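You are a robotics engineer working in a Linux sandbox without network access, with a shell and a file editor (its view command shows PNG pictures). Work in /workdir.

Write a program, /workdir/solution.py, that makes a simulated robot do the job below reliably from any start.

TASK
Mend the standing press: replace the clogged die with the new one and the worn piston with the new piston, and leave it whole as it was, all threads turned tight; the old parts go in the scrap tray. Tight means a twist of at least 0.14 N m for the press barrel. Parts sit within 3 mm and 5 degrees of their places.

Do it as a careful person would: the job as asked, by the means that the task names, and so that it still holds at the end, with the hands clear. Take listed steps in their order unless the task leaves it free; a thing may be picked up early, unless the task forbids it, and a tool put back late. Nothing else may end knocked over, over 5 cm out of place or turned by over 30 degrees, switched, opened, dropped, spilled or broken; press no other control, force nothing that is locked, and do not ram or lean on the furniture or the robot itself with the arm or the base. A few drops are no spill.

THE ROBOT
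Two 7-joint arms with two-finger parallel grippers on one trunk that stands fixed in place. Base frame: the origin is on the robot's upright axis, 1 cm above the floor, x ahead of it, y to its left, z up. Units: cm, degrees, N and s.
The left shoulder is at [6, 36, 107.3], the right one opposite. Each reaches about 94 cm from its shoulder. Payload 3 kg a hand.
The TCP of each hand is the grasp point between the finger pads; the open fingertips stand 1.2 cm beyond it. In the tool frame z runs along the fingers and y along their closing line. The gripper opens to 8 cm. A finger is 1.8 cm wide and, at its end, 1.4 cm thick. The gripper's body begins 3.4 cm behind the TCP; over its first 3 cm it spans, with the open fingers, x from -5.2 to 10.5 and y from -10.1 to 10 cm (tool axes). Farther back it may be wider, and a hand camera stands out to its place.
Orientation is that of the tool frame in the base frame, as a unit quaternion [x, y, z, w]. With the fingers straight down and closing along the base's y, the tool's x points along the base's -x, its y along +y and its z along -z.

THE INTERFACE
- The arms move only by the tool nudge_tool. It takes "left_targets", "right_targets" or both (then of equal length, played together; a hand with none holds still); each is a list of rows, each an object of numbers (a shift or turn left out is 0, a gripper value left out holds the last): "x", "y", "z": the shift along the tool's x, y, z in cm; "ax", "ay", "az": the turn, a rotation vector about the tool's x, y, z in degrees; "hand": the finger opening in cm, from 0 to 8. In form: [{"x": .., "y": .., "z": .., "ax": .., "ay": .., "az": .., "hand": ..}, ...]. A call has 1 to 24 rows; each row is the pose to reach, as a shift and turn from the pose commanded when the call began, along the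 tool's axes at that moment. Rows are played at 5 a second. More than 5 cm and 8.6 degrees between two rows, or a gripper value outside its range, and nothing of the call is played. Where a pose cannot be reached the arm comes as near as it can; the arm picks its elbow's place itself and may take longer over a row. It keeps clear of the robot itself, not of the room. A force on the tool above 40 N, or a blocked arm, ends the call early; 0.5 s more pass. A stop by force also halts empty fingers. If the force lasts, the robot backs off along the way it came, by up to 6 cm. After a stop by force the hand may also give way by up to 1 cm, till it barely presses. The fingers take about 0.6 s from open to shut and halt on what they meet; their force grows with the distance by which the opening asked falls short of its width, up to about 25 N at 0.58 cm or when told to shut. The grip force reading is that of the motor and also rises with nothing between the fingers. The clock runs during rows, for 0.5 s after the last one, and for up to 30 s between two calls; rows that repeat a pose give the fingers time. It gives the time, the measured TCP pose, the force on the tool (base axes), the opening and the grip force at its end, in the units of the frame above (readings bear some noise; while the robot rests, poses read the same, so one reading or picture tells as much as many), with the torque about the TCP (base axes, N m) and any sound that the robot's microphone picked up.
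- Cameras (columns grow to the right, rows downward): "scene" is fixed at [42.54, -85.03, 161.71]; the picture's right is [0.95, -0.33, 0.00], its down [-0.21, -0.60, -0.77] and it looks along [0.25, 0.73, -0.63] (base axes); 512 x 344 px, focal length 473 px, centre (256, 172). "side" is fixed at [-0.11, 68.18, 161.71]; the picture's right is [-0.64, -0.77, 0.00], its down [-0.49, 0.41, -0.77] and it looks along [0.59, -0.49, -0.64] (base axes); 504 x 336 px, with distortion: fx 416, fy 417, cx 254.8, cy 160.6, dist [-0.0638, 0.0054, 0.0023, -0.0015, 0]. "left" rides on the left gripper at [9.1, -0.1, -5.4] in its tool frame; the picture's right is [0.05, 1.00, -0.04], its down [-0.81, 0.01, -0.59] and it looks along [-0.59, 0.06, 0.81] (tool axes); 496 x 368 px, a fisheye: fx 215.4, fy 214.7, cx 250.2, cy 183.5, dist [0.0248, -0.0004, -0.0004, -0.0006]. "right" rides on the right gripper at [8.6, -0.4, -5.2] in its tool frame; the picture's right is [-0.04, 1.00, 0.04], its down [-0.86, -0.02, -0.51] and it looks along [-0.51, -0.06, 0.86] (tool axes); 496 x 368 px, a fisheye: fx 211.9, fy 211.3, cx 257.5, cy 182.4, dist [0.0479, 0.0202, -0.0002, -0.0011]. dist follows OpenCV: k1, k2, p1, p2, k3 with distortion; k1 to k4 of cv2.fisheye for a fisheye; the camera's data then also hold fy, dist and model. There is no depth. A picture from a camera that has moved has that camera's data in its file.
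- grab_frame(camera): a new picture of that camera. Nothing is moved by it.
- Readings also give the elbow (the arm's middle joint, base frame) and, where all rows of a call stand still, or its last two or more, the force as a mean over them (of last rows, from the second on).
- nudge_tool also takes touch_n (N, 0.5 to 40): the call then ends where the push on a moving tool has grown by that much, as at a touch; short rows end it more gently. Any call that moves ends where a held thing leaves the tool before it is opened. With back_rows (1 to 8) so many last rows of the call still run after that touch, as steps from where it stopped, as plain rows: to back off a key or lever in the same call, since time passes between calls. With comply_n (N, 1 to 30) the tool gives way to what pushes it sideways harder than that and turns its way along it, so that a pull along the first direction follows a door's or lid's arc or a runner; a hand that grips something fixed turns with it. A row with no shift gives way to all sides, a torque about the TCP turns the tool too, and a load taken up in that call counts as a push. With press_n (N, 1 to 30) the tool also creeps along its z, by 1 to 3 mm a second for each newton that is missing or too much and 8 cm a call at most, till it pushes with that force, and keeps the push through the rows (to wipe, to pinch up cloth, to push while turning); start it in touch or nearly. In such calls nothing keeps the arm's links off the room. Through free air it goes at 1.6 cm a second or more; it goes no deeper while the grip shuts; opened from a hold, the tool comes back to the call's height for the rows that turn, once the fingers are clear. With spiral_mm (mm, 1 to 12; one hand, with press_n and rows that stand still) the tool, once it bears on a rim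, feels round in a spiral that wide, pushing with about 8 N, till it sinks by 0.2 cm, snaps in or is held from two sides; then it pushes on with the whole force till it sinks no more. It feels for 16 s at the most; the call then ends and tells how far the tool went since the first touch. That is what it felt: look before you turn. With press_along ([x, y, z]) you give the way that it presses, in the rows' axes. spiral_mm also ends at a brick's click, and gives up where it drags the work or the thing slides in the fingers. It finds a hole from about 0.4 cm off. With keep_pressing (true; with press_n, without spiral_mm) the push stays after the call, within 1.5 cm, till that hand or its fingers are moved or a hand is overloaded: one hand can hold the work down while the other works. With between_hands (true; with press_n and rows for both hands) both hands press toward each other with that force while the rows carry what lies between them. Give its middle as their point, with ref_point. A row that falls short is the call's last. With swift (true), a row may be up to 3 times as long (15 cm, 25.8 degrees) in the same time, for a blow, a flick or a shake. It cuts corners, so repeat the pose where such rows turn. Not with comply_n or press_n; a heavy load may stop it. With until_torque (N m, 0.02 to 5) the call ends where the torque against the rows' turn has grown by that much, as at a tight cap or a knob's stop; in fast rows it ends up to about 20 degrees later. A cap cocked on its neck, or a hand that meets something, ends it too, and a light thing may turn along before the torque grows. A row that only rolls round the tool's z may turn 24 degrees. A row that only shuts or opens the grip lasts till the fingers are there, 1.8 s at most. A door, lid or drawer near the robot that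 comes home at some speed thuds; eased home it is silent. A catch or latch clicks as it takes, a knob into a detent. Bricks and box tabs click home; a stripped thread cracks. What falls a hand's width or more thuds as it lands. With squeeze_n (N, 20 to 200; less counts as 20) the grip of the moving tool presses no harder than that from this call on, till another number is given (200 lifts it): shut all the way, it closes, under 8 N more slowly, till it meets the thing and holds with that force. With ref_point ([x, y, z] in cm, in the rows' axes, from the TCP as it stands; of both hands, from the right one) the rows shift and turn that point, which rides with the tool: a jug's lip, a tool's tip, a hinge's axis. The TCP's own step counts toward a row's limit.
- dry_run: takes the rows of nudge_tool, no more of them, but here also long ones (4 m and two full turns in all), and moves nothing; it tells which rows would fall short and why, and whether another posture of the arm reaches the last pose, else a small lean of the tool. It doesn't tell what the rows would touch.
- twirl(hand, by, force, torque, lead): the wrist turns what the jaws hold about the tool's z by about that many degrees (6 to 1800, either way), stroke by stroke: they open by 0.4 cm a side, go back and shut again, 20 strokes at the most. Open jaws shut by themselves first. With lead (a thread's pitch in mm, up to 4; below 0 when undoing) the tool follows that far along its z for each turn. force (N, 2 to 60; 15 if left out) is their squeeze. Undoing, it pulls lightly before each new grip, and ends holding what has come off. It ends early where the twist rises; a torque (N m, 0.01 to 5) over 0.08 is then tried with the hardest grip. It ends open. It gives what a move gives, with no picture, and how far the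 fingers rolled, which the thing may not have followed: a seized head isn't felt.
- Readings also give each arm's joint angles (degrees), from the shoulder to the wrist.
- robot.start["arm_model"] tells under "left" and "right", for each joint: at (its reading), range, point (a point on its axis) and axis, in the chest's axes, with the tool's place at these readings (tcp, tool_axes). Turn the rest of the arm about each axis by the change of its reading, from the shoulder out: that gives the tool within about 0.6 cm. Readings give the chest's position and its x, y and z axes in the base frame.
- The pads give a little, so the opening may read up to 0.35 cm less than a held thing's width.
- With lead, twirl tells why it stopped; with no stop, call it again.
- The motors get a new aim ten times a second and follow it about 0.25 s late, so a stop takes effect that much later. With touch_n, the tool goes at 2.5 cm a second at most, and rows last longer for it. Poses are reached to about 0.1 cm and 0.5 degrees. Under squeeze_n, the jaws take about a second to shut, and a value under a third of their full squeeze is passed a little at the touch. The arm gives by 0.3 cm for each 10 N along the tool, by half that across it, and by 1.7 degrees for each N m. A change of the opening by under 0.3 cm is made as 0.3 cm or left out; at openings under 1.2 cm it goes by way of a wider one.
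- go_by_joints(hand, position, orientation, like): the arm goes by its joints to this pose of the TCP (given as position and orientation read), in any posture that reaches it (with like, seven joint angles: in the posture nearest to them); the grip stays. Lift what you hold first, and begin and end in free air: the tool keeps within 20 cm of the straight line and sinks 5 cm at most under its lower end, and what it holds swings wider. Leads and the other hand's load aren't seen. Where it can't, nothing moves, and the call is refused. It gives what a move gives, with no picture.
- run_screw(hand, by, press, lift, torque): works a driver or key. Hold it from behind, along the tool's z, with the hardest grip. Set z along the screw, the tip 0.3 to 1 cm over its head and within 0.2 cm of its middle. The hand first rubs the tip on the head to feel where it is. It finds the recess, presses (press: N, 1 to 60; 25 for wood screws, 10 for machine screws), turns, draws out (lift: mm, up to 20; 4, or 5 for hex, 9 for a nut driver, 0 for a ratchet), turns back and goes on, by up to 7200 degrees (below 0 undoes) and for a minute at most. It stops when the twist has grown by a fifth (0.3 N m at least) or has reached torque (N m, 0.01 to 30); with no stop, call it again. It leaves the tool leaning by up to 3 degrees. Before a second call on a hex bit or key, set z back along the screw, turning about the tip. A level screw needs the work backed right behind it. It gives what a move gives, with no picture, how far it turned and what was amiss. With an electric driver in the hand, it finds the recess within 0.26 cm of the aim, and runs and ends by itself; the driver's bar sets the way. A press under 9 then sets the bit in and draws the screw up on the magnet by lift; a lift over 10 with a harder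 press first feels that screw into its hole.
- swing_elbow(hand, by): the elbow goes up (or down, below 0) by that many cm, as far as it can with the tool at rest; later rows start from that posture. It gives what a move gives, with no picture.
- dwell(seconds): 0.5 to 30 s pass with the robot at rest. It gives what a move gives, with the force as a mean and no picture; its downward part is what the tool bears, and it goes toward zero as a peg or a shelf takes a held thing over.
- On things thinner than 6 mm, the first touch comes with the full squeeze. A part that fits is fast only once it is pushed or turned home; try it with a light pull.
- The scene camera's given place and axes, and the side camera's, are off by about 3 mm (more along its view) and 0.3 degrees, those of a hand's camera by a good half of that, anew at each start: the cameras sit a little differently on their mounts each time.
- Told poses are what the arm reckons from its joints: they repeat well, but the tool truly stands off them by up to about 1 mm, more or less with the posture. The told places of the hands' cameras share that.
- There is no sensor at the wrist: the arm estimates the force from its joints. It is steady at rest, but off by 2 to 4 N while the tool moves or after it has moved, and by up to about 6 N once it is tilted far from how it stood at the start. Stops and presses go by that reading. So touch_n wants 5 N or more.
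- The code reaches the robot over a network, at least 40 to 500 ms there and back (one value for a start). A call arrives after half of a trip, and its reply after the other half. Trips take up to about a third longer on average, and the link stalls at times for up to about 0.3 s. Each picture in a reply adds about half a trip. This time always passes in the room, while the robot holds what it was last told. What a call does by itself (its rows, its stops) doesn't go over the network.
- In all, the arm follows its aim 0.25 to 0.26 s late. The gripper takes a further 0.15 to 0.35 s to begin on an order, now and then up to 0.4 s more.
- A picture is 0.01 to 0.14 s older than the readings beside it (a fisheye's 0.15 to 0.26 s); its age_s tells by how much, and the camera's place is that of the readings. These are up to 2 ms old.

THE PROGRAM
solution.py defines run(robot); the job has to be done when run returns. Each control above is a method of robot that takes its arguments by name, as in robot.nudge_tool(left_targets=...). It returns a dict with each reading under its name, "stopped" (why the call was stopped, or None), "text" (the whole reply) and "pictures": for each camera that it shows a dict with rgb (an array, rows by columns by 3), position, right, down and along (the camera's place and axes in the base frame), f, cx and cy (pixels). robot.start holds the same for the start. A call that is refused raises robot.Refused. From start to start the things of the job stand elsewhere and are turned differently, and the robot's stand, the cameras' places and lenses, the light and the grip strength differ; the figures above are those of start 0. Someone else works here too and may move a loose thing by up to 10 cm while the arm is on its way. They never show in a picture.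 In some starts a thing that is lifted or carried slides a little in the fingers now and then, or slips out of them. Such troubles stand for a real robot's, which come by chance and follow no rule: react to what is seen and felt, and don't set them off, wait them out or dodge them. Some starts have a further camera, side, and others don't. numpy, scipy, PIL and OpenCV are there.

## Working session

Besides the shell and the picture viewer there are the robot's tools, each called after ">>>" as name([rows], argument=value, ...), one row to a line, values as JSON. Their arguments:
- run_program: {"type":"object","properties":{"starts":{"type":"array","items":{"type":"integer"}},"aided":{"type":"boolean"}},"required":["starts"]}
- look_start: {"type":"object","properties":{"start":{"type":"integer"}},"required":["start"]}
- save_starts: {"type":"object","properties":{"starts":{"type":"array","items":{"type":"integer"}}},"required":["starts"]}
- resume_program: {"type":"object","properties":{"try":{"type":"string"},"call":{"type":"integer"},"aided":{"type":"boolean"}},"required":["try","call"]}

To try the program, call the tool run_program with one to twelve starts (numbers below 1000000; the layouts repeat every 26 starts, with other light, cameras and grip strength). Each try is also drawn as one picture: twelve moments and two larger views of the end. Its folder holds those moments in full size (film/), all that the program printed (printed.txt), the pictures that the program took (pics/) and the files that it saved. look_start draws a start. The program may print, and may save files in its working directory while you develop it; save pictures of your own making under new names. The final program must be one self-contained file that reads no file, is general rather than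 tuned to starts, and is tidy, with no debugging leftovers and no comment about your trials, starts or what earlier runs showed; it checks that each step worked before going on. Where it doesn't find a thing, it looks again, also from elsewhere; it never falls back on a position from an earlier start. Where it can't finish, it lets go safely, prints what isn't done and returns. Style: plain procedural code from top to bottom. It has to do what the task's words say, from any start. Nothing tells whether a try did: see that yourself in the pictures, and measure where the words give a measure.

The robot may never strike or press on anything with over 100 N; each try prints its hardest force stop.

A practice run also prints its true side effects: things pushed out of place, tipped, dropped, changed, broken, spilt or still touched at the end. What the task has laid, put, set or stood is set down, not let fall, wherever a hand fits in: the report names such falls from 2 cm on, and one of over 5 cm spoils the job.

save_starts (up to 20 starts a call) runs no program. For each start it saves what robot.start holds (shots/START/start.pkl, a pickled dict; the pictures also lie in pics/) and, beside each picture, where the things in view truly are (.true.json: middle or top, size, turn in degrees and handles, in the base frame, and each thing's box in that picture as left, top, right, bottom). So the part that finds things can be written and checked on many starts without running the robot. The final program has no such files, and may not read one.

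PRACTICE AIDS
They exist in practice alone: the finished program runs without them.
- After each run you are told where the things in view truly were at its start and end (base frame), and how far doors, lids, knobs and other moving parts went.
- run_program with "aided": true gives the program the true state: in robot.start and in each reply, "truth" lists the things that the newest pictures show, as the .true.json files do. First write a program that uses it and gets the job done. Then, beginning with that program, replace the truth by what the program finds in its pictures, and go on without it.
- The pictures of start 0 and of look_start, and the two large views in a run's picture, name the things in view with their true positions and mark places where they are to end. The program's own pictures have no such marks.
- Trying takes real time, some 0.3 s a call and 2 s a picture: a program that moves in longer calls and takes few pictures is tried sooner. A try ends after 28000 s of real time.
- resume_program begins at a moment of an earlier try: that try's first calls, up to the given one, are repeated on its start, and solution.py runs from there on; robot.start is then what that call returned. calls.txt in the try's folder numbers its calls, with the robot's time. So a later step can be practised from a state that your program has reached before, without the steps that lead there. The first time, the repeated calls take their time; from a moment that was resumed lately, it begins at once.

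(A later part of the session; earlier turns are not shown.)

```bash
cd /workdir && cat src/b_vision.py src/c_fit.py src/f_watch.py
```

```text
# ---------------------------------------------------------------- shapes of the things

def box(x, y, z):
    spans = np.array([s if np.ndim(s) else (-s, s) for s in (x, y, z)], float)
    return "box", spans.mean(1), (spans[:, 1] - spans[:, 0]) / 2


def cylinder(radius, z, x=0.0, kind="cylinder"):
    return kind, np.array([x, 0.0, sum(z) / 2]), np.array([radius, radius, (z[1] - z[0]) / 2])


def hole(radius, z, x=0.0):
    return cylinder(radius, (z, z), x, "hole")


# Proportions of a press whose bar is 27 long; the true size is measured.
ROD_X, ROD_TOP, NECK_TOP = 11.5, 15.4, 5.45
SHAPES = {
    "stand": [box(13.5, 3.0, (3.0, 4.6)), box((-13, -10), 4.5, (0, 3.0)),
              box((10, 13), 4.5, (0, 3.0)), cylinder(1.84, (4.6, NECK_TOP)),
              cylinder(0.39, (4.6, ROD_TOP), -ROD_X), cylinder(0.39, (4.6, ROD_TOP), ROD_X)],
    "bar": [box(13.5, 1.5, 0.7), hole(0.49, 0.7, -ROD_X), hole(0.49, 0.7, ROD_X)],
    "barrel": [cylinder(2.22, (-3.4, -1.2)), cylinder(1.53, (-1.2, 3.4)), hole(1.3, 3.4)],
    "piston": [cylinder(1.19, (-3.5, 2.15)), cylinder(1.5, (2.15, 3.5))],
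    "die": [cylinder(1.5, (-0.7, 0.7))],
    "block": [box(7.0, 4.0, (0, 1.2)), cylinder(1.88, (1.2, 2.8), 3.5), hole(1.27, 2.8, 3.5)],
}
BEVEL = {"die": 0.045, "barrel": 0.02}


def thing(shape, point, axes=np.eye(3)):
    return dict(solids=SHAPES[shape], shape=shape, point=np.array(point, float), axes=axes, scale=cell.scale)


def to_base(item, points):
    return item["point"] + (np.asarray(points) * item["scale"]) @ item["axes"].T


def to_own(item, points):
    return (points - item["point"]) @ item["axes"] / item["scale"]


def hand_solids(width):
    """The fingers and the front of the gripper's body, in tool axes."""
    solids = [box(2.2, 10.1, (-10.0, -3.4))]
    for side in (-1, 1):
        for inner, outer, z in ((0.0, 1.45, (0.0, FINGERTIP)), (0.0, 2.3, (-1.5, 0.0)), (0.3, 3.2, (-3.4, -1.5))):
            solids.append(box(1.0, sorted((side * (width / 2 + inner), side * (width / 2 + outer))), z))
    return solids


def screened(item, eye, points, skin=0.03):
    """Which points have a solid of the item between them and the eye."""
    start = to_own(item, eye)
    rays = to_own(item, points) - start + 1e-9
    found = np.zeros(len(points), bool)
    for kind, middle, half in item["solids"]:
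        if kind == "hole":
            continue
        origin, half = start - middle, half - skin - BEVEL.get(item["shape"], 0.0)
        planes = np.stack([(-half - origin) / rays, (half - origin) / rays])
        enter, leave = planes.min(0), planes.max(0)
        if kind == "cylinder":
            square = (rays[:, :2] ** 2).sum(1)
            nearest = -(rays[:, :2] @ origin[:2]) / square
            chord = np.sqrt(np.maximum(nearest ** 2 - (origin[:2] @ origin[:2] - half[0] ** 2) / square, 0))
            enter[:, 0], leave[:, 0] = nearest - chord, nearest + chord
        found |= np.maximum(enter.max(1), 0) < np.minimum(leave.min(1), 1)
    return found


def outline(item, eye, spacing):
    """Points and directions along the item's edges as seen from the eye, in its own axes."""
    eye = to_own(item, eye)
    points, directions, segments = [], [], []
    for kind, middle, half in item["solids"]:
        if kind == "box":
            for k in range(3):
                for signs in ((0, 1, 1), (0, 1, -1), (0, -1, 1), (0, -1, -1)):
                    segments.append((middle + half * np.roll(signs, k), half * np.eye(3)[k]))
            continue
        angles = np.linspace(0, 2 * np.pi, max(10, int(12 * half[0] / spacing)), endpoint=False)
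        ring = np.stack([np.cos(angles), np.sin(angles), 0 * angles], 1)
        bevel = BEVEL.get(item["shape"], 0.0) * (kind == "cylinder")
        for end in {bevel - half[2], half[2] - bevel}:
            points.append(middle + (half[0] - bevel) * ring + end * UP)
            directions.append(np.cross(UP, ring))
        spread = np.degrees(np.arccos(min(1.0, half[0] / length((eye - middle)[:2]))))
        if kind == "cylinder" and spread > 20:
            for side in (-1, 1):
                segments.append((middle + half[0] * heading(bearing(eye - middle) + side * spread), half * UP))
    for middle, half in segments:
        count = max(2, int(2 * length(half) / spacing))
        points.append(middle + np.outer((np.arange(count) + 0.5) / count * 2 - 1, half))
        directions.append(np.tile(unit(half), (count, 1)))
    return np.vstack(points), np.vstack(directions)


# ---------------------------------------------------------------- pictures

def camera(view):
    """The place and axes of a view's camera, with the correction found for its bracket."""
    trim = cell.trim[view["hand"]]
    return view["eye"] + view["tool"][1] @ trim[:3], view["axes"] @ turn(trim[3:])


def project(view, points):
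    eye, axes = camera(view)
    local = (points - eye) @ axes
    off_axis = length(local[..., :2]) + 1e-9
    angle = np.minimum(np.arctan2(off_axis, local[..., 2]), 1.5)
    bent = angle * np.polyval(np.r_[view["dist"][::-1], 1.0], angle ** 2)
    return local[..., :2] * (bent / off_axis)[..., None] * view["focal"] + view["centre"]


def sample(image, pixels):
    flat = pixels.reshape(-1, 2).astype(np.float32)
    grid = np.resize(flat, (len(flat) // 1000 + 1, 1000, 2))
    values = cv2.remap(image, grid, None, cv2.INTER_LINEAR).reshape((-1,) + image.shape[2:])
    return values[:len(flat)].reshape(pixels.shape[:-1] + image.shape[2:])


def ramp(values, zero, one):
    return np.clip((values - zero) / (one - zero), 0, 1)


def covered(view, item):
    """The pixels that an item covers."""
    mask = np.zeros(view["rgb"].shape[:2], np.uint8)
    for kind, middle, half in item["solids"]:
        # The lens bends long boxes, so they are drawn piece by piece.
        way = np.eye(3)[half.argmax()]
        count = int(np.ceil(half.max() / 2)) if kind == "box" else 1
        piece = half * (1 - way + way / count)
        for k in range(1 - count, count, 2):
            solid = kind, middle + k * way * piece, piece
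            pixels = project(view, to_base(item, outline(dict(item, solids=[solid]), view["eye"], 0.4)[0]))
            cv2.fillConvexPoly(mask, cv2.convexHull(pixels.round().astype(np.int32)), 1)
    return mask > 0


def make_view(hand, picture):
    """A hand camera's picture with its geometry. The white gripper in it tells the colour cast."""
    point, axes = tool(hand)
    view = dict(hand=hand, tool=(point, axes), eye=np.array(picture["position"], float),
                axes=np.stack([picture[k] for k in ("right", "down", "along")], 1), dist=np.array(picture["dist"]),
                focal=np.array([picture["f"], picture["fy"]]), centre=np.array([picture["cx"], picture["cy"]]),
                rgb=picture["rgb"].astype(np.float32))
    rows, columns = np.indices(view["rgb"].shape[:2])
    lens = np.hypot(columns - picture["cx"], rows - picture["cy"]) < 0.48 * rows.shape[1]
    gripper = dict(point=point, axes=axes, scale=1.0, solids=hand_solids(opening(hand)))
    view["clear"] = ndimage.binary_erosion(lens & ~covered(view, gripper), iterations=3).astype(np.float32)
    body = lens & covered(view, dict(gripper, solids=[box(1.2, 6.0, (-7.0, -3.9))]))
    logs = np.log(cv2.GaussianBlur(view["rgb"], (0, 0), 0.8) + 4)
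    view.update(red=logs[..., 0] - logs[..., 1], blue=logs[..., 2] - logs[..., 1], light=logs.mean(2))
    if body.any() and len(cell.casts[hand]) < 10:
        cell.casts[hand].append([np.median(view["red"][body]), np.median(view["blue"][body])])
    return view


def look(hand):
    """A fresh view, taken once the lagging camera has caught up with the arm."""
    cell.reading = cell.robot.dwell(seconds=0.5)
    return make_view(hand, cell.robot.grab_frame(camera=hand)["pictures"][hand])


def colour_map(view, colour):
    """How well each pixel has one of the colours of the job's things (0 to 1)."""
    cast = np.mean(cell.casts[view["hand"]], 0).tolist()
    red, blue, light = view["red"] - cast[0], view["blue"] - cast[1], view["light"]
    glare = ramp(light, 5.33, 5.43)
    warm, purple = red - blue, red + blue
    table = ramp(warm, -0.17, -0.3) * ramp(blue, -0.2, -0.08) * (1 - glare)
    if colour == "table":
        return table
    if colour == "wood":
        return ramp(red, 0.12, 0.22) * ramp(blue, -0.65, -0.45)
    if colour == "red":
        return ramp(red, 0.2, 0.3) * ramp(purple, 0.08, 0.22)
    if colour == "tan":
        return ramp(warm, 0.02, 0.12) * ramp(red, 0.3, 0.2) * ramp(blue, -0.45, -0.3)
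    if colour == "pink":
        return ramp(purple, 0.08, 0.2) * ramp(blue, -0.06, 0.03) * ramp(red, 0.0, 0.1)
    light = light - np.average(light, weights=table * view["clear"] + 1e-6)
    if colour == "brass":
        brass = ramp(purple, -0.15, -0.35) * ramp(red, -0.3, -0.15)
        return np.maximum(brass, glare * ndimage.maximum_filter(brass, 25))
    if colour == "white":
        return ramp(np.abs(warm + 0.04), 0.24, 0.14) * ramp(np.abs(purple), 0.22, 0.12) * ramp(light, -0.8, -0.4)
    return ramp(ndimage.minimum_filter(light, 3), -0.3, -0.65) * ramp(warm, -0.2, -0.05) * ramp(red, 0.3, 0.18)


# ---------------------------------------------------------------- fitting shapes to edges

OPPONENT = np.array([[0.4, 0.9, 0.45], [0.4, -0.9, 0.45], [0.2, 0.0, -0.9]], np.float32)


def seen_edges(view, items, others, spacing):
    """The items' edge points that a view shows: owner, own place, pixel and normal in the picture."""
    eye = camera(view)[0]
    outlines = [outline(item, eye, spacing) for item in items]
    owner = np.concatenate([np.full(len(points), k) for k, (points, _) in enumerate(outlines)])
    points = np.vstack([to_base(item, points) for item, (points, _) in zip(items, outlines)])
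    ahead = np.vstack([to_base(item, points + 0.01 * ways) for item, (points, ways) in zip(items, outlines)])
    pixels = project(view, points)
    normals = unit(project(view, ahead) - pixels)[:, ::-1] * [1, -1]
    keep = sample(view["clear"], pixels) > 0.9
    for item in [*items, *others]:
        keep[keep] = ~screened(item, eye, points[keep])
    return owner[keep], np.vstack([points for points, _ in outlines])[keep], pixels[keep], normals[keep]


def nearest_edges(view, pixels, normals, reach):
    """How far along each normal the picture's best edge lies, and how distinct it is (0 to 1)."""
    steps = np.arange(-reach - 2, reach + 2.1, 0.5)
    grid = pixels[:, None] + steps[:, None] * normals[:, None]
    along = (normals[:, ::-1] * [1, -1])[:, None]
    colours = sum(sample(view["rgb"], grid + k * along) for k in (-1, 0, 1)) @ OPPONENT / 3
    slope = length(ndimage.gaussian_filter1d(colours, 1.5, axis=1, order=1, mode="nearest"))
    slope *= 2 / (colours[..., 0].mean(1, keepdims=True) + 40)
    peaks = (slope >= np.roll(slope, 1, 1)) & (slope >= np.roll(slope, -1, 1)) & (np.abs(steps) <= reach)
    best = (np.sqrt(slope) * peaks * np.exp(-0.7 * (steps / reach) ** 2)).argmax(1)
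    before, top, after = (slope[np.arange(len(best)), best + k] for k in (-1, 0, 1))
    offsets = steps[best] + np.clip(0.25 * (after - before) / (2 * top - before - after + 1e-9), -0.25, 0.25)
    return offsets, ramp(top, 0.02, 0.09) * peaks.any(1)


def crowded(pixels, normals):
    """Which edge points run so close beside another edge that blur merges the two."""
    gaps = pixels[None] - pixels[:, None]
    across = np.abs((gaps * normals[:, None]).sum(2))
    return ((across > 0.6) & (across < 3.5) & (length(gaps) < 5) & (np.abs(normals @ normals.T) > 0.97)).any(1)


def fit(build, spread, views, others=(), reaches=(5, 3, 2, 2), spacing=0.3, trim_spread=()):
    """Adjust the numbers of build(numbers), a list of items, till their edges lie on the pictures'.

    spread says how far each number may be expected to lie from zero. With trim_spread the place of
    the camera on its bracket is corrected too. Gives the items and the share of edges that match.
    """
    count, hand = len(spread), views[0]["hand"]
    spread, trim = np.r_[spread, trim_spread], cell.trim[hand]
    numbers, share = np.zeros(len(spread)), 0.0

    def adopt(trial):
        if trim_spread:
            cell.trim[hand] = trim + trial[count:]
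        return build(trial[:count])

    def misses(trial):
        items, rows = adopt(trial), []
        for view, owner, own, targets, normals, _ in matches:
            points = np.vstack([to_base(item, own[owner == k]) for k, item in enumerate(items)])
            rows.append(((project(view, points) - targets) * normals).sum(1))
        return np.concatenate(rows)

    for reach in reaches:
        matches = []
        for view in views:
            owner, own, pixels, normals = seen_edges(view, adopt(numbers), others, spacing)
            if len(owner) > 3:
                offsets, weights = nearest_edges(view, pixels, normals, reach)
                weights = np.stack([weights, np.where(crowded(pixels, normals), 0.15, 1.0)], 1)
                matches.append((view, owner, own, pixels + offsets[:, None] * normals, normals, weights))
        if not matches:
            return adopt(numbers), 0.0
        distinct, alone = np.vstack([match[-1] for match in matches]).T
        errors = misses(numbers)
        slopes = np.stack([(misses(numbers + 1e-3 * step) - errors) / 1e-3 for step in np.diag(spread)], 1)
        change = np.zeros(len(spread))
        for _ in range(4):
            weights = distinct * alone / (1 + ((errors + slopes @ change) / (0.25 * reach)) ** 2) ** 2
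            change = -np.linalg.solve(slopes.T @ (slopes * weights[:, None]) + np.eye(len(spread)),
                                      slopes.T @ (weights * errors) + numbers / spread)
        numbers += change * spread
        share = np.average(np.sqrt(distinct) * np.exp(-(errors + slopes @ change) ** 2 / 2), weights=alone)
    return adopt(numbers), share


def shifted(items, shift, rotation=(0.0, 0.0, 0.0), growth=0.0):
    """The items moved, turned and scaled as one body about the first one's origin."""
    pivot, axes = items[0]["point"], turn(rotation)
    return [dict(item, point=pivot + shift + axes @ (item["point"] - pivot) * (1 + growth),
                 axes=axes @ item["axes"], scale=item["scale"] * (1 + growth)) for item in items]


# ---------------------------------------------------------------- getting about and keeping watch

def fly(hand, point, axes):
    """Go up, across and down to a pose, clear of all that is known."""
    start, start_axes = cell.aim[hand]
    z = cruise_height(hand, (start, start_axes), (point, axes), opening(hand))
    for leg in ((at_height(start, z), start_axes), (at_height(point, z), axes), (point, axes)):
        if length(leg[0] - cell.aim[hand][0]) > 0.2 or not np.allclose(leg[1], cell.aim[hand][1], atol=0.02):
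            stop = move(hand, *leg)
            if stop:
                raise Mishap(f"the {hand} hand stopped on its way ({stop})")


def park(hand):
    point = np.array([44.0, 44.0 * SIDE[hand], 106.0])
    if length(tool(hand)[0] - point) > 2:
        fly(hand, point, facing(0))


def travel(hand, point, axes):
    """Take a hand to a pose, with the other one out of its way."""
    park("right" if hand == "left" else "left")
    fly(hand, point, axes)


def rise(hand, by):
    return move(hand, cell.aim[hand][0] + UP * by, step=0.7)


def lower(hand, point, axes, beyond=0.5):
    """Come down on a pose till something is touched. Gives how far above the pose that was."""
    if tool(hand)[0][2] < point[2] + 0.8 or not move(hand, point + 0.45 * UP, axes, step=0.22, touch_n=7):
        move(hand, point - beyond * UP, axes, step=0.08, touch_n=6)
    return tool(hand)[0][2] - point[2]


def feel(hand, point):
    """Touch a top with the shut fingers. Gives how far above the point it lies."""
    pose = point + UP * FINGERTIP, facing(bearing(cell.things["stand"]["axes"][:, 0]) - 45)
    travel(hand, pose[0] + 2.5 * UP, pose[1])
    grip(hand, 0)
    height = lower(hand, *pose, beyond=1.5)
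    if height > 0.35:
        rise(hand, 0.5)
        height += lower(hand, pose[0] + height * UP, pose[1])
    rise(hand, 2.5)
    return height


def look_from(hand, point, roll):
    """A view with the fingers down at a point, or as near to it as the arm reaches."""
    outward = at_height(point - SHOULDER[hand], 0)
    travel(hand, point - unit(outward) * max(0, length(outward) - 75), facing(bearing(outward) + SIDE[hand] * roll))
    return look(hand)


def press_parts():
    return [cell.things[name] for name in ("stand", *cell.mounted)]


def place_press(stand):
    cell.things["stand"], cell.table, cell.scale = stand, stand["point"][2], stand["scale"]
    cell.things.update({name: seat(name) for name in cell.mounted})


def refit_press(views):
    """Follow small shifts of the press. Tells whether the views show it about where it was."""
    parts = press_parts()
    items, share = fit(lambda n: shifted(parts, [n[0], n[1], 0], UP * n[2]), [0.4, 0.4, 2], views,
                       other_things("stand", *cell.mounted), (8, 5, 3, 2, 2), 0.4)
    if share > 0.45:
        place_press(items[0])
    return share > 0.45


def refit(name, views):
    """Follow small shifts of a loose thing. Tells whether the views show it about where it was."""
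    item = cell.things[name]
    if name == "tray":
        walls = to_base(item, [middle + t * half * (half == half.max()) + half * UP / 2
                               for _, middle, half in item["solids"][1:] for t in np.linspace(-0.7, 0.7, 9)])
        shown, dark = (seen_at(views, images, walls, other_things(name), 0.01).sum() for images in (
            [view["clear"] for view in views], [ndimage.maximum_filter(dark_walls(view), 15) for view in views]))
        return dark > 0.35 * shown - 1
    item, match = judge(name, item, views, [0.5, 0.5, 1e-4, 1e-4, 1e-4, 4], (8, 5, 3, 2))
    if match > 0.42:
        cell.things[name] = item
    return match > 0.42


def shows(view, name):
    """Whether a view ought to show most of a thing, from near by."""
    item = cell.things[name]
    points = to_base(item, outline(item, view["eye"], 1.0)[0])
    return length(item["point"] - view["tool"][0]) < 20 and \
        seen_at([view], [view["clear"]], points, other_things(name), 0.01).mean() > 0.7


def review(view, target):
    """Check in a view that the target and the things round it are still in their places."""
    target = "stand" if target in cell.mounted else target
    for name in list(cell.things):
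        if name not in (*cell.mounted, carried(view["hand"])) and (name == target or shows(view, name)):
            before = dict(cell.things)
            if not (refit_press([view]) if name == "stand" else refit(name, [view])):
                cell.lost.append(name)
            if name != target:
                cell.things = before
    if cell.lost:
        raise Mishap("not seen in place: " + ", ".join(cell.lost))


def views_round(target, count, height):
    """Views of a point from several sides."""
    hand = cell.held["hand"] if cell.held else nearer_hand(target + [0, 8, 0])
    if not cell.held and opening(hand) < 7:
        grip(hand, 8)
    views = []
    for pose in outlooks(hand, target, count, height):
        travel(hand, *pose)
        views.append(look(hand))
    return views


def study(name, near):
    """Find a part's pose from close by. Tells whether it is there."""
    item, match = locate(name, views_round(near, 3, 13), near, 14 if name in ("bar", "stand") else 6)
    if match > 0.52:
        cell.things[name] = item
    return match > 0.52


def seek(name):
    """Look for a thing round its last place, then over the rest of the table."""
    stand = cell.things["stand"]
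    last = cell.things.get(name, stand)["point"]
    for target in [last] + [to_base(stand, [x, -8, 0]) for x in (22, -22, 0, 42, -42)]:
        views = views_round(at_height(target, cell.table), 3, 20)
        if name == "tray":
            tray = find_tray(views)
            if tray:
                cell.things[name] = tray
                return
        else:
            item, match = locate(name, views, target, 26)
            if match > 0.35 and study(name, item["point"]):
                return place_press(cell.things["stand"])
    if name != "block":
        raise Stuck(f"the {name} is nowhere to be seen")
    cell.things.pop(name, None)


def first_sight():
    """Find the press roughly, from high above the table. Gives the views."""
    views = [make_view(hand, cell.reading["pictures"][hand]) for hand in SIDE if cell.reading is cell.robot.start]
    for x, y, yaw in ((62, 20, 0), (70, 30, 60), (66, 20, -30)):
        for hand in sorted(SIDE, key=lambda hand: SIDE[hand] * tool(hand)[0][1]):
            move(hand, np.array([x, 4 + SIDE[hand] * y, 110.0]), facing(-SIDE[hand] * yaw))
            views.append(look(hand))
        stand = find_press(views)
        if stand:
            place_press(stand)
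            return views
    raise Stuck("the press is nowhere to be seen")


def measure_press(views):
    """Fit the whole press's place, height and size, and the last view's camera. Gives the match."""
    parts = press_parts()
    items, share = fit(lambda n: shifted(parts, n[:3], UP * n[3], n[4]), [1.5, 1.5, 1.5, 4, 0.04], views[::-1],
                       reaches=(10, 7, 5, 3, 2, 2), spacing=0.6, trim_spread=[0.2, 0.2, 0.001, 0.1, 0.1, 0.1])
    place_press(items[0])
    return share


def survey():
    """Find the press, the tray and the spares, chart the table, and true up both hand cameras."""
    views = first_sight()
    for spot, roll in (([0, 0, 28], 0), *(([0, 0, 22], roll) for roll in (90, 0, -90, -180)),
                       *(([22, -8, 22], roll) for roll in (-90, 0, 90))):
        views.append(look_from("left", to_base(cell.things["stand"], spot), roll))
        share = measure_press(views)
    if share < 0.55:
        raise Mishap("the press doesn't show clearly")
    stand, over, beside = cell.things["stand"], views[-8:-3], views[-3:]
    height = feel("left", to_base(cell.things["bar"], 0.7 * UP))
    if abs(height) > 1.2:
        raise Mishap("the bar isn't felt where it is seen")
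    cell.trim["left"] = cell.trim["left"] - height * np.eye(6)[2]
    place_press(shifted(press_parts(), height * UP)[0])

    across = [look_from("right", to_base(stand, [x, -4, z]), roll)
              for x, z, roll in ((-22, 26, 0), (-22, 26, -90), (-6, 23, -150), (-6, 23, -30), (-6, 23, 90))]
    fit(lambda n: press_parts(), [], across, reaches=(7, 5, 3, 2, 2), spacing=0.6, trim_spread=[0.2] * 6)
    tray = find_tray(across[:2] + over[:2])
    if tray:
        cell.things["tray"] = tray
    map_clutter(over + beside + across)
    for name in ("block", "new piston", "new die"):
        item, match = locate(name, beside + over[-2:], stand["point"], 45)
        if match > 0.4:
            cell.things[name] = item
    map_clutter(over + beside + across)
    for name in ("tray", "new piston", "new die"):
        if name not in cell.things or name != "tray" and not study(name, cell.things[name]["point"]):
            seek(name)
```

```bash
cd /workdir && cat src/d_find.py src/e_plan.py
```

```text
# ---------------------------------------------------------------- finding things

PARTS = {"bar": ("bar", "red"), "barrel": ("barrel", "brass"), "block": ("block", "tan"),
         "stand": ("stand", "wood"),
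         "worn piston": ("piston", "pink"), "new piston": ("piston", "white"),
         "clogged die": ("die", "dark"), "new die": ("die", "brass")}
SCRAP = ("worn piston", "clogged die")
SEAT_HEIGHT = {"die": 5.75, "barrel": 8.05, "piston": 9.95, "bar": 14.15}
MAP_CORNER, MAP_STEP, MAP_SIZE = np.array([30.0, -70.0]), 0.5, (180, 310)


def map_points(z):
    """The middles of the cells of the map of the work place, at one height."""
    return np.dstack([np.dstack(np.indices(MAP_SIZE)) * MAP_STEP + MAP_CORNER, np.full(MAP_SIZE, z)])


def map_value(grid, points):
    cells = np.clip(np.round((points[..., :2] - MAP_CORNER) / MAP_STEP), 0, np.subtract(MAP_SIZE, 1)).astype(int)
    return grid[cells[..., 0], cells[..., 1]]


def seen_at(views, images, points, others=(), doubt=0.3):
    """The mean of per-view images at points in the room, over the views that show each point."""
    total, count = np.zeros(points.shape[:-1]), np.full(points.shape[:-1], doubt)
    for view, image in zip(views, images):
        pixels = project(view, points)
        shown = sample(view["clear"], pixels) > 0.5
        for item in others:
            shown[shown] = ~screened(item, camera(view)[0], points[shown], -0.15)
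        total += shown * sample(image, pixels)
        count += shown
    return total / count


def seat(name, stand=None):
    """A part as it sits in the whole press."""
    stand, shape = stand or cell.things["stand"], PARTS[name][0]
    return dict(stand, solids=SHAPES[shape], shape=shape, point=to_base(stand, UP * SEAT_HEIGHT[shape]))


def whole_press(stand):
    return [stand, seat("bar", stand), seat("barrel", stand), seat("worn piston", stand)]


def strongest(scores, count, apart):
    """The indices of the highest peaks of an array."""
    peaks = np.argwhere((scores == ndimage.maximum_filter(scores, apart)) & (scores > 0))
    return [tuple(peak) for peak in peaks[np.argsort(-scores[tuple(peaks.T)])[:count]]]


def find_press(views):
    """The whole press, from its bar and bench as two wooden strips one above the other."""
    woods = [colour_map(view, "wood") for view in views]
    tables, yaws = np.arange(66.0, 83.0, 2.0), np.arange(0, 180, 6)
    layers = [seen_at(views, woods, map_points(z)) for z in np.arange(tables[0] + 4, tables[-1] + 15, 2.0)]
    offsets = (np.dstack([*np.indices((71, 71)), np.full((71, 71), 35)]) - 35) * MAP_STEP
    scores = np.zeros((len(tables), len(yaws)) + MAP_SIZE, np.float32)
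    for k, yaw in enumerate(yaws):
        along, across = np.abs(offsets @ heading(yaw)), np.abs(offsets @ heading(yaw + 90))
        kernels = []
        for half in (3.0, 1.5):
            inside = (along < 13) & (across < half)
            around = (along < 16.5) & (across < half + 3) & ~inside
            kernels.append(inside / inside.sum() - 0.8 * around / around.sum())
        for j in range(len(tables)):
            scores[j, k] = np.minimum(cv2.filter2D(layers[j], -1, kernels[0]), cv2.filter2D(layers[j + 5], -1, kernels[1]))
    fits = []
    for j, k, row, column in strongest(scores, 5, (1, 5, 9, 9)):
        guess = whole_press(thing("stand", map_points(tables[j])[row, column], turn(UP * yaws[k])))
        fits.append(fit(lambda n: shifted(guess, n[:3], UP * n[3], n[4]), [2, 2, 2, 5, 0.04], views,
                        reaches=(9, 7, 5, 4, 3, 2), spacing=0.8))
    items, share = max(fits, key=lambda found: found[1], default=(None, 0))
    return items[0] if share > 0.4 else None


def lowest(item):
    """The height of the item's lowest point."""
    return to_base(item, outline(item, item["point"] + [50, 0, 0], 0.4)[0])[:, 2].min()


def attitudes(shape):
    """The ways in which a loose thing of this shape may lie."""
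    if shape in ("bar", "stand", "block"):
        return [turn(UP * yaw) for yaw in (range(0, 360, 15) if shape == "block" else range(0, 180, 6))]
    tips, step = ((0, 35, 90), 60) if shape == "die" else ((0, 90, 180), 20)
    return [turn(UP * yaw) @ turn([0, tip, 0]) for tip in tips for yaw in range(0, 360 if tip % 180 else 1, step)]


def tilt(item):
    return length(swing(UP, item["axes"][:, 2]))


def rest(name, item, match, views):
    """Prefer a pose in which the part stands flat on something, if the pictures bear it out."""
    axis = item["axes"][:, 2] * (-1 if item["shape"] == "die" and tilt(item) > 90 else 1)
    if item["shape"] == "bar":
        level = turn(UP * bearing(item["axes"][:, 0]))
    else:
        item = dict(item, axes=turn(UP * bearing(axis)) @ turn([0, length(swing(UP, axis)), 0]))
        level = turn([0, 0 if axis[2] > 0 else 180, 0])
    choices = [(item, match - 0.05)]
    if abs(axis[2]) > 0.7:
        flat = dict(item, axes=level)
        floors = [cell.table] + [to_base(other, solid[1] + solid[2] * UP)[2] for other in other_things(name)
                                 for solid in other["solids"] if distance(dict(other, solids=[solid]),
                                                                          at_height(item["point"], lowest(flat))[None]) < 1.5]
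        for floor in floors:
            if abs(floor - lowest(flat)) < 1.5:
                guess = dict(flat, point=flat["point"] + UP * (floor - lowest(flat)))
                choices.append(judge(name, guess, views, [0.5, 0.5, 1e-4, 1e-4, 1e-4, 3]))
    return max(choices, key=lambda pair: pair[1])


def overlap(item, places, views, colours, others=()):
    """How well the item's silhouette, put at each of the places, covers its colour and no more."""
    shared, joint = np.zeros(len(places)), np.full(len(places), 0.1)
    for view, colour in zip(views, colours):
        inside = covered(view, item)
        if inside.sum() < 20:
            continue
        band = int(2 + 0.2 * np.sqrt(inside.sum()))
        around = cv2.dilate(inside.astype(np.uint8), np.ones((2 * band + 1,) * 2)) > inside
        left, top, width, height = cv2.boundingRect((inside | around).astype(np.uint8))
        window = np.s_[top:top + height, left:left + width]
        corners = project(view, places) - project(view, item["point"]) + [left, top]
        low = np.floor(np.clip(corners.min(0), -200, 500))
        size = tuple((np.clip(corners.max(0) - low, 0, 500) + [width + 2, height + 2]).astype(int).tolist())
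        known, mine = (cv2.warpAffine(image, np.c_[np.eye(2), -low], size) for image in colour)
        hit, due, spill = (sample(cv2.matchTemplate(image, mask[window].astype(np.float32), cv2.TM_CCORR), corners - low)
                           for image, mask in ((mine, inside), (known, inside), (mine, around)))
        shared += hit / inside.sum()
        joint += (due + spill) / inside.sum()
    return shared / joint


def colour_evidence(name, views, point):
    """For each view, the pixels that can tell of a part near the point, and those with its colour."""
    evidence = []
    for view in views:
        known = view["clear"].copy()
        eye = camera(view)[0]
        across = turn(swing(UP, unit(point - eye)))[:, :2].T
        disc = point + np.mgrid[-6:6.1:0.25, -6:6.1:0.25].reshape(2, -1).T @ across
        blocked = np.zeros(len(disc), bool)
        for item in other_things(name):
            blocked |= screened(item, eye, disc + 2.0 * unit(eye - disc))
        for pixel in project(view, disc[blocked]).round().astype(int).tolist():
            cv2.circle(known, pixel, int(1 + 45 / length(point - eye)), 0, -1)
        evidence.append((known, known * colour_map(view, PARTS[name][1]).astype(np.float32)))
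    return evidence


def other_things(*names):
    return [item for name, item in cell.things.items() if name not in names]


def judge(name, item, views, spread, reaches=(5, 3, 2)):
    """Refine a guess at a part's pose. Gives the part and how well it matches (0 to 1)."""
    (item,), share = fit(lambda n: shifted([item], n[:3], n[3:]), spread, views, other_things(name), reaches)
    cover = overlap(item, item["point"][None], views, colour_evidence(name, views, item["point"]))[0]
    return item, np.sqrt(max(0.0, share * cover))


def locate(name, views, near, radius):
    """Search views from several places for a loose part, however it lies. Gives it and its match."""
    shape, colour = PARTS[name]
    grounded = shape in ("block", "stand")
    heights = {"block": [0.6], "stand": [4.0]}.get(shape, np.arange(0.7, 9.0))
    cells = np.stack([map_points(cell.table + z) for z in heights])
    inside = (length((cells - near)[..., :2]) < radius) & cell.in_reach
    for other in other_things(name, "stand", "tray", "block", "bar"):
        inside[inside] = (distance(other, cells[inside]) > 0.8) | grounded
    scores = np.zeros(inside.shape)
    scores[inside] = seen_at(views, [colour_map(view, colour) for view in views], cells[inside], other_things(name), 0.6)
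    blur = 4.0 if grounded else 1.5
    scores = ndimage.gaussian_filter(scores, (0.5, blur, blur)) - 0.8 * ndimage.gaussian_filter(scores, (0, 4 * blur, 4 * blur))
    guesses = []
    for peak in strongest(scores - 0.1, 4, (7, 9, 9)):
        evidence = colour_evidence(name, views, cells[peak])
        span = {"bar": 12.0, "stand": 12.0, "block": 5.0}.get(shape, 2.5)
        steps = np.mgrid[-span:span + 0.1:0.33, -span:span + 0.1:0.33, -3:3.1:0.33].reshape(3, -1).T
        for axes in attitudes(shape):
            item = thing(shape, cells[peak], axes)
            if grounded or lowest(item) < cell.table:
                item["point"][2] += cell.table - lowest(item)
            gaps = lowest(item) + steps[:, 2] - cell.table
            places = item["point"] + steps[(gaps > -0.2) & (gaps < (0.2 if grounded else 9))]
            covers = overlap(item, places, views, evidence)
            guesses.append((covers.max(), dict(item, point=places[covers.argmax()])))
    guesses.sort(key=lambda guess: -guess[0])
    spread = [1, 1, 1e-4, 1e-4, 1e-4, 10] if grounded else [1, 1, 1, 10, 10, 10]
    found = [judge(name, item, views, spread) for cover, item in guesses[:6] if cover > 0.7 * guesses[0][0]]
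    if not grounded:
        found = [rest(name, item, match, views) for item, match in found]
    return max(found, key=lambda pair: pair[1], default=(None, 0.0))


def distance(item, points):
    """The signed distance of points from the item's solids."""
    own, gaps = to_own(item, points), [np.full(points.shape[:-1], 99.0)]
    for kind, middle, half in item["solids"]:
        if kind != "hole":
            over = np.abs(own - middle) - half
            if kind == "cylinder":
                over = np.stack([length((own - middle)[..., :2]) - half[0], over[..., 2]], -1)
            gaps.append(length(np.maximum(over, 0)) + np.minimum(over.max(-1), 0))
    return np.min(gaps, 0) * item["scale"]


def dark_walls(view):
    return colour_map(view, "table") * ramp(cv2.morphologyEx(view["light"], cv2.MORPH_BLACKHAT, np.ones((35, 35))), 0.05, 0.45)


def find_tray(views):
    """The scrap tray, from its four dark walls round a floor of the table's colour, or None."""
    rim = 2.9
    cells = map_points(cell.table + 0.75 * rim)
    tables = [colour_map(view, "table") for view in views]
    dark = ndimage.maximum_filter(seen_at(views, map(dark_walls, views), cells, other_things("tray")), 2)
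    floor = ramp(ndimage.uniform_filter(seen_at(views, tables, cells, other_things("tray"), 0.01), 20), 0.4, 0.65)
    halves, best = np.arange(10, 19), (0.13, None)
    for yaw in range(0, 90, 3):
        sides = []
        for way in (heading(yaw)[:2], heading(yaw + 90)[:2]):
            offsets = np.dstack(np.indices((25, 25))) - 12
            across, along = np.abs(offsets @ way), np.abs(offsets @ [way[1], -way[0]])
            core, flank = ramp(across, 1.2, 0.2) * (along < 9), ramp(np.abs(across - 4), 1.5, 0.5) * (along < 9)
            lines = cv2.filter2D(dark, -1, core / core.sum() - 0.7 * flank / flank.sum())
            sides.append(np.array([np.minimum(*(cv2.warpAffine(lines, np.c_[np.eye(2), k * way[::-1]], MAP_SIZE[::-1])
                                                for k in (-half, half))) for half in halves]))
        first, second = (side.max(0) for side in sides)
        scores = floor * (np.minimum(first, second) + (first + second) / 2) / 2
        peak = np.unravel_index(scores.argmax(), MAP_SIZE)
        if scores[peak] > best[0]:
            x, y = (halves[side[:, peak[0], peak[1]].argmax()] * MAP_STEP for side in sides)
            solids = [box(x, y, (0, 0.5))] + [box((k * x - 0.5, k * x + 0.5), y, (0, rim)) for k in (-1, 1)] \
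                + [box(x, (k * y - 0.5, k * y + 0.5), (0, rim)) for k in (-1, 1)]
            best = scores[peak], dict(solids=solids, shape="tray", point=at_height(cells[peak], cell.table),
                                      axes=turn(UP * yaw), scale=1.0)
    return best[1]


def map_clutter(views):
    """Chart the bare table, and how high the things that the job doesn't name may stand on it."""
    tables, plain = [], []
    for view in views:
        tables.append(ndimage.minimum_filter(colour_map(view, "table"), 3))
        detail = np.abs(cv2.GaussianBlur(view["light"], (0, 0), 0.7) - cv2.GaussianBlur(view["light"], (0, 0), 2.5))
        plain.append(tables[-1] * ramp(ndimage.maximum_filter(detail, 3), 0.07, 0.035))
    cells = map_points(cell.table)
    known = np.zeros(MAP_SIZE, bool)
    for item in cell.things.values():
        for z in (0.5, 2.0, 4.0, 6.5):
            known |= distance(item, cells + z * UP) < 1.2
    marked = (seen_at(views, plain, cells, other_things()) < 0.55) & ~known
    cell.bare = ~ndimage.binary_opening(ndimage.binary_closing(marked, iterations=2) | marked, np.ones((4, 4)))
    patches, _ = ndimage.label(ndimage.binary_opening(cell.bare, iterations=2))
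    main = np.argwhere(patches == map_value(patches, cell.things["stand"]["point"]))[:, ::-1]
    top = cv2.fillConvexPoly(np.zeros(MAP_SIZE, np.uint8), cv2.convexHull(main.astype(np.int32)), 1) > 0
    cell.bare &= top
    cell.top = np.maximum.accumulate(top, 0)
    hidden = cell.top & ~cell.bare
    cell.clutter = 2.2 * hidden
    for z in range(2, 30):
        hidden[hidden] = seen_at(views, tables, cells[hidden] + z * UP) < 0.05
        cell.clutter[hidden] = z + 1
    reach = np.min([length((cells - shoulder)[..., :2]) for shoulder in SHOULDER.values()], 0)
    cell.in_reach = cell.top & (reach < 93) & (ndimage.minimum_filter(cell.clutter, 5) < 14)


# ---------------------------------------------------------------- choosing poses and ways

def hand_balls(width):
    """Balls (x, y, z, radius) in tool axes that cover the fingers, the body and the camera."""
    fingers = [(x, side * (width / 2 + y), z, radius) for side in (-1, 1) for x, y, z, radius in
               ((-0.35, 0.7, 0.5, 0.72), (0.35, 0.7, 0.5, 0.72), (0, 1.15, -0.7, 1.15), (0, 1.9, -2.4, 1.5))]
    body = [(0, y, -5.6, 2.3) for y in range(-8, 9, 2)] + [(0, y, -8.5, 3.1) for y in (-7, -3.5, 0, 3.5, 7)]
    extras = [(-3, -0.8, -6, 2.3), (-3, 0.8, -6, 2.3), (9.2, 0, -5.6, 2.3), (10.3, 0, -7.3, 2.4), (6, 0, -9.5, 2),
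              (0, 0, -13.7, 4.5), (0, 0, -19.7, 5), (0, 0, -24.2, 5)]
    return np.array(fingers), np.array(body + extras)


def arm_posture(hand, points, axes):
    """For tool poses: how far the wrist is from the shoulder, its roll, and balls over the forearm."""
    along, shoulder = axes[:, :, 2], SHOULDER[hand]
    flange, elbow = points - 20.7 * along, shoulder + 30 * UP
    for _ in range(3):
        outward = unit(np.cross(along, np.cross(flange - elbow, along)))
        wrist = flange - 8.8 * outward
        stretch, way = length(wrist - shoulder), unit(wrist - shoulder)
        bend = np.arccos(np.clip((39.28 ** 2 + stretch ** 2 - 32.66 ** 2) / (78.56 * stretch), -1, 1))[:, None] + 0.212
        forearm = way * np.cos(bend) - unit(UP - way[:, 2:] * way) * np.sin(bend)
        elbow = wrist - 38.4 * forearm
    inner = np.cross(along, outward) * SIDE[hand]
    roll = np.degrees(np.arctan2((axes[:, :, 0] * inner).sum(1), -(axes[:, :, 0] * outward).sum(1)))
    back, aside, radii = np.array([(0, 0, 5), (0, 4, 5), (0, 8.2, 5), (22.5, 0, 6), (18, 5, 5),
                                   (5, 9.5, 3), (8, 9, 3), (11, 8.5, 3), (14, 8, 3)]).T
    middles = wrist[:, None] - back[:, None] * forearm[:, None] + aside[:, None] * inner[:, None]
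    return stretch, wrap(roll, -225.0), middles, radii


def pose_costs(hand, points, axes, width, obstacles, load=None):
    """How unwelcome each tool pose is; infinite where it is out of reach or touches something."""
    stretch, roll, arm, arm_radii = arm_posture(hand, points, axes)
    costs = np.where((stretch < 71.2) & (roll > -200) & (roll < 110), ramp(stretch, 68.5, 71.2), np.inf)
    able = np.isfinite(costs)
    fingers, body = hand_balls(width)
    balls = np.vstack([fingers, body] + ([] if load is None else [load]))
    middles = np.concatenate([points[able, None] + balls[:, :3] @ axes[able].transpose(0, 2, 1), arm[able]], 1)
    radii = np.r_[balls[:, 3], arm_radii]
    least = np.repeat([0.05, 0.4, 1.0], [len(fingers), len(balls) - len(fingers), len(arm_radii)])
    gaps = middles[..., 2] - radii - cell.table
    clutter = np.clip(map_value(ndimage.maximum_filter(cell.clutter, 5), middles) - gaps, 0, 4).max(1, initial=0)
    for item in obstacles:
        near = length(middles - item["point"]) - radii < (23 if item["shape"] in ("stand", "bar", "tray") else 11)
        gaps[near] = np.minimum(gaps[near], distance(item, middles[near]) - np.broadcast_to(radii, near.shape)[near])
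    tight = ramp(gaps, 2 * least + 0.9, least) ** 2
    costs[able] += np.where((gaps > least).all(1), 0.8 * clutter + 0.5 * tight[:, :len(fingers)].sum(1)
                            + 3 * tight[:, len(fingers):].max(1), np.inf)
    return costs


def grasp_for(shape, pitch, low=False):
    """A part gripped with its axis pitched against the fingers: its place and axes in the tool, and its width."""
    size = cell.scale
    pinch, depth, width = {"die": (UP * (0.55 - 0.3 * size), 0.85, 3.0),
                           "piston": (UP * -1.5, 0.45, 2.38) if low else (UP * 2.8 * size, 0.45, 3.0),
                           "barrel": (UP * -2.3, 0.45, 4.44) if low else (UP * (3.4 * size - 0.45), 0.75, 3.06),
                           "bar": (np.array([8.0 - ROD_X * size, 0.0, 0.0]), 0.75, 3.0)}[shape]
    axes = turn([0, pitch, 0]) @ facing(0)
    return UP * depth - axes @ pinch, axes, width * size


def holds(hand, name, places, grasp, spare=1.5):
    """The cheapest way to come down on each of the places (cost, item) with this grasp, best first."""
    if not places:
        return []
    spins = turn(np.arange(0.0, 360.0, 180 if name == "bar" else 10 if len(places) == 1 else 20)[:, None] * UP)
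    axes = (np.array([item["axes"] for _, item in places])[:, None] @ spins @ grasp[1].T).reshape(-1, 3, 3)
    points = np.repeat([item["point"] for _, item in places], len(spins), 0) - axes @ grasp[0]
    lean = np.degrees(np.arccos(np.clip(-axes[:, 2, 2], -1, 1)))
    costs = np.repeat([cost for cost, _ in places], len(spins)) + np.where(lean < 62, lean / 25, np.inf)
    costs += 6 * np.abs(axes[:, 2, 1]) + np.abs(arm_posture(hand, points, axes)[1] + 20) / 400
    for point, failed_axes in cell.failed:
        costs += 4 * (length(points - point) < 1.5) * (np.abs(axes[:, :, 1] @ failed_axes[:, 1]) > 0.85)
    width = grasp[2] + spare
    for rise in (0.0, 2.0, 4.5, 8.0):
        able = np.isfinite(costs)
        costs[able] += (0.3 if rise else 1) * pose_costs(hand, points[able] + rise * UP, axes[able], width, other_things(name))
    best = costs.reshape(len(places), -1).argmin(1) + np.arange(len(places)) * len(spins)
    return [dict(cost=costs[k], hand=hand, point=points[k], axes=axes[k], width=width, grasp=grasp,
                 item=places[k // len(spins)][1]) for k in best[np.argsort(costs[best])] if np.isfinite(costs[k])]


def picks(name, hands, grasps):
    """The ways to take hold of a part where it lies, best first."""
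    item, found = cell.things[name], []
    for hand in hands:
        for grasp in grasps:
            ways = [hold for spare in (2.2, 1.1)
                    for hold in holds(hand, name, [(0.3 * (hand == "right") + 2.2 - spare, item)], grasp, spare)]
            found += sorted(ways, key=lambda hold: hold["cost"])[:1]
    return sorted(found, key=lambda hold: hold["cost"])


def best_transfer(name, places):
    """The cheapest hold of a part with which the same hand can set it on one of the places, or None."""
    if not places:
        return None
    shape, tilts = PARTS[name][0], np.array([tilt(cell.things[name]), tilt(places[0][1])])
    ends = (False, True) if tilts.min() > 45 else (False,)
    grasps = [grasp_for(shape, pitch, low) for pitch in range(-180, 180, 10) for low in ends
              if np.abs(abs(pitch) - tilts).max() < 55]
    best, least = None, np.inf
    for pick in picks(name, SIDE, grasps):
        hopeful = [place for place in places if pick["cost"] + place[0] < least]
        for put in holds(pick["hand"], name, hopeful, pick["grasp"])[:1]:
            if pick["cost"] + put["cost"] < least:
                best, least = dict(pick, put=put), pick["cost"] + put["cost"]
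    return best


def resting(item, axes, points, floor):
    """Copies of the item with these axes that rest on a floor over each of the points."""
    item = dict(item, axes=axes)
    z = floor + item["point"][2] - lowest(item)
    return [dict(item, point=at_height(point, z)) for point in points]


def table_places(name, lying=False):
    """Bare spots of the table, as (cost, item), from which the part can be taken up again."""
    item, cells = cell.things[name], map_points(cell.table)
    edge = ndimage.distance_transform_edt(cell.top) * MAP_STEP
    room = ndimage.distance_transform_edt(cell.bare | (edge < 1.5) & cell.top.any(0)) * MAP_STEP
    for other in other_things(name):
        gap = distance(other, cells + UP * (3.5 if other["shape"] == "stand" else 1.0))
        room = np.minimum(room, gap - (0 if other["shape"] in ("tray", "block", "bar") else 1.2))
    cells = cells[::4, ::4][((length(cells - cell.things["stand"]["point"]) < 45) & (edge > 3.5))[::4, ::4]]
    base = 2.5 * ramp(map_value(edge, cells), 10, 3) + length(cells - cell.things["stand"]["point"]) / 25
    if name == "bar":
        ways, half = [turn(UP * yaw) @ cell.things["stand"]["axes"] for yaw in range(0, 180, 10)], 12.5
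    elif lying:
        tip = 35 if item["shape"] == "die" else 88
        ways, half = [turn(UP * yaw) @ turn([0, tip, 0]) for yaw in range(90, 271, 30)], 3.0
    else:
        ways, half = [np.eye(3)], 0.0
    places = []
    for axes in ways:
        spine = cells + np.linspace(-half, half, 15)[:, None, None] * axes[:, 2 if lying else 0] * cell.scale
        least = map_value(room, spine).min(0)
        costs = base + 3 * ramp(least, 5.5, 2.1) ** 2 + 12 * (map_value(edge, spine) < 1.5).mean(0)
        free = least > (2.8 if name == "barrel" else 2.1)
        places += zip(costs[free], resting(item, axes, cells[free], cell.table))
    places = sorted(places, key=lambda place: place[0])[:4000 if name == "bar" else 250 * len(ways)]
    users = [nearer_hand(cell.things["tray"]["point"])] if name in SCRAP else fitters()
    usable = [(0.6 * hold["cost"] + 4 * k, hold["item"]) for k, user in enumerate(users)
              for hold in holds(user, name, places, grasp_for(item["shape"], 40 * lying))]
    return sorted(usable, key=lambda place: place[0])[:150]


def fitters():
    """The hands that reach the press with their fingers straight down."""
    point = to_base(cell.things["stand"], [UP * NECK_TOP, UP * (ROD_TOP + 6)])
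    return [hand for hand in SIDE if arm_posture(hand, point, np.array([facing(0)] * 2))[0].max() < 70.8]


def nearer_hand(point):
    return min(SHOULDER, key=lambda hand: length(point - SHOULDER[hand]))


def tray_places(name, lying=False):
    """Free spots on the scrap tray's floor, as (cost, item). The piston leaves a way in for the die."""
    tray, item, places = cell.things["tray"], cell.things[name], []
    spots = np.mgrid[-1:1.1:0.5, -1:1.1:0.5, 0:1].reshape(3, -1).T
    points = to_base(tray, spots * (tray["solids"][0][2] - (4.8 if lying else 3.2)))
    outward = bearing(tray["point"] - SHOULDER[nearer_hand(tray["point"])])
    if lying:
        ways, points = [turn(UP * yaw) @ turn([0, 88, 0]) for yaw in range(0, 360, 45)], points[[0, 4, 20, 24]]
    else:
        ways = [turn(heading(outward - 90) * tip) for tip in ((0, 12, 24) if name == "clogged die" else (0,))]
    for axes in ways:
        for place in resting(item, axes, points, cell.table + 0.45):
            rim = to_base(place, outline(place, place["point"] + [50, 0, 0], 0.8)[0])
            gap = min(distance(other, rim).min() for other in other_things(name, "tray"))
            if gap > 0.6:
                places.append((2 * ramp(gap, 2.5, 0.6), place))
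    if name == "worn piston":
        for k, (cost, cell.things[name]) in enumerate(places):
            later = tray_places("clogged die")
            costs = [hold["cost"] for hand in SIDE for pitch in (-20, 0, 20)
                     for hold in holds(hand, "clogged die", later, grasp_for("die", pitch))]
            places[k] = cost + min(costs, default=15), cell.things[name]
        cell.things[name] = item
    return places


def outlooks(hand, target, count, height):
    """Upright tool poses, at least height over the table, that show a point from different sides."""
    yaws, backs, heights = np.mgrid[0:360:15, -4:17:4, height:30:3].reshape(3, -1).astype(float)
    ways = np.array([heading(yaw) for yaw in yaws])
    points = at_height(target, cell.table) - backs[:, None] * ways + heights[:, None] * UP
    axes = turn(yaws[:, None] * UP) @ facing(0)
    sights = unit(points - 9 * ways + 5 * UP - target)
    costs = (heights - height) / 6 + np.abs(backs) / 6 + 3 * ramp(sights[:, 2], 0.7, 0.4)
    costs += np.abs(arm_posture(hand, points, axes)[1] - cell.reading[hand + "_joint angles"][6]) / 300
    for rise in (-1.5, 3.0):
        costs += pose_costs(hand, points + rise * UP, axes, opening(hand), other_things(carried(hand)), load_balls(hand))
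    poses = []
    while len(poses) < count and np.isfinite(costs).any():
        k = costs.argmin()
        poses.append((points[k], axes[k]))
        costs += 5 * ramp(length(sights - sights[k]), 0.6, 0.0)
    return poses


def carried(hand):
    return cell.held["name"] if cell.held and cell.held["hand"] == hand else None


def in_hand(grasp, pose):
    """The held part as it lies in the room with the tool at this pose."""
    return dict(cell.things[cell.held["name"]], point=pose[0] + pose[1] @ grasp[0], axes=pose[1] @ grasp[1])


def load_balls(hand):
    if not carried(hand):
        return None
    item = in_hand(cell.held["grasp"], (np.zeros(3), np.eye(3)))
    points = to_base(item, outline(item, np.array([50.0, 0, 0]), 1.5)[0])
    return np.c_[points, np.full(len(points), 0.5)]


def cruise_height(hand, start, end, width):
    """The lowest height at which the hand and its load pass clear from one pose to the other."""
    poses = [start] + line(hand, start, end, 1.5)
    points, axes = np.array([pose[0] for pose in poses]), np.array([pose[1] for pose in poses])
    top = cell.table + ROD_TOP * cell.scale + 11
    for z in np.arange(max(start[0][2], end[0][2]), top, 1.5):
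        points[:, 2] = z
        costs = pose_costs(hand, points, axes, width, other_things(carried(hand)), load_balls(hand))
        if np.isfinite(costs).all() and costs.max() < max(costs[0], costs[-1]) + 0.3:
            return z
    return max(top, start[0][2], end[0][2])
```

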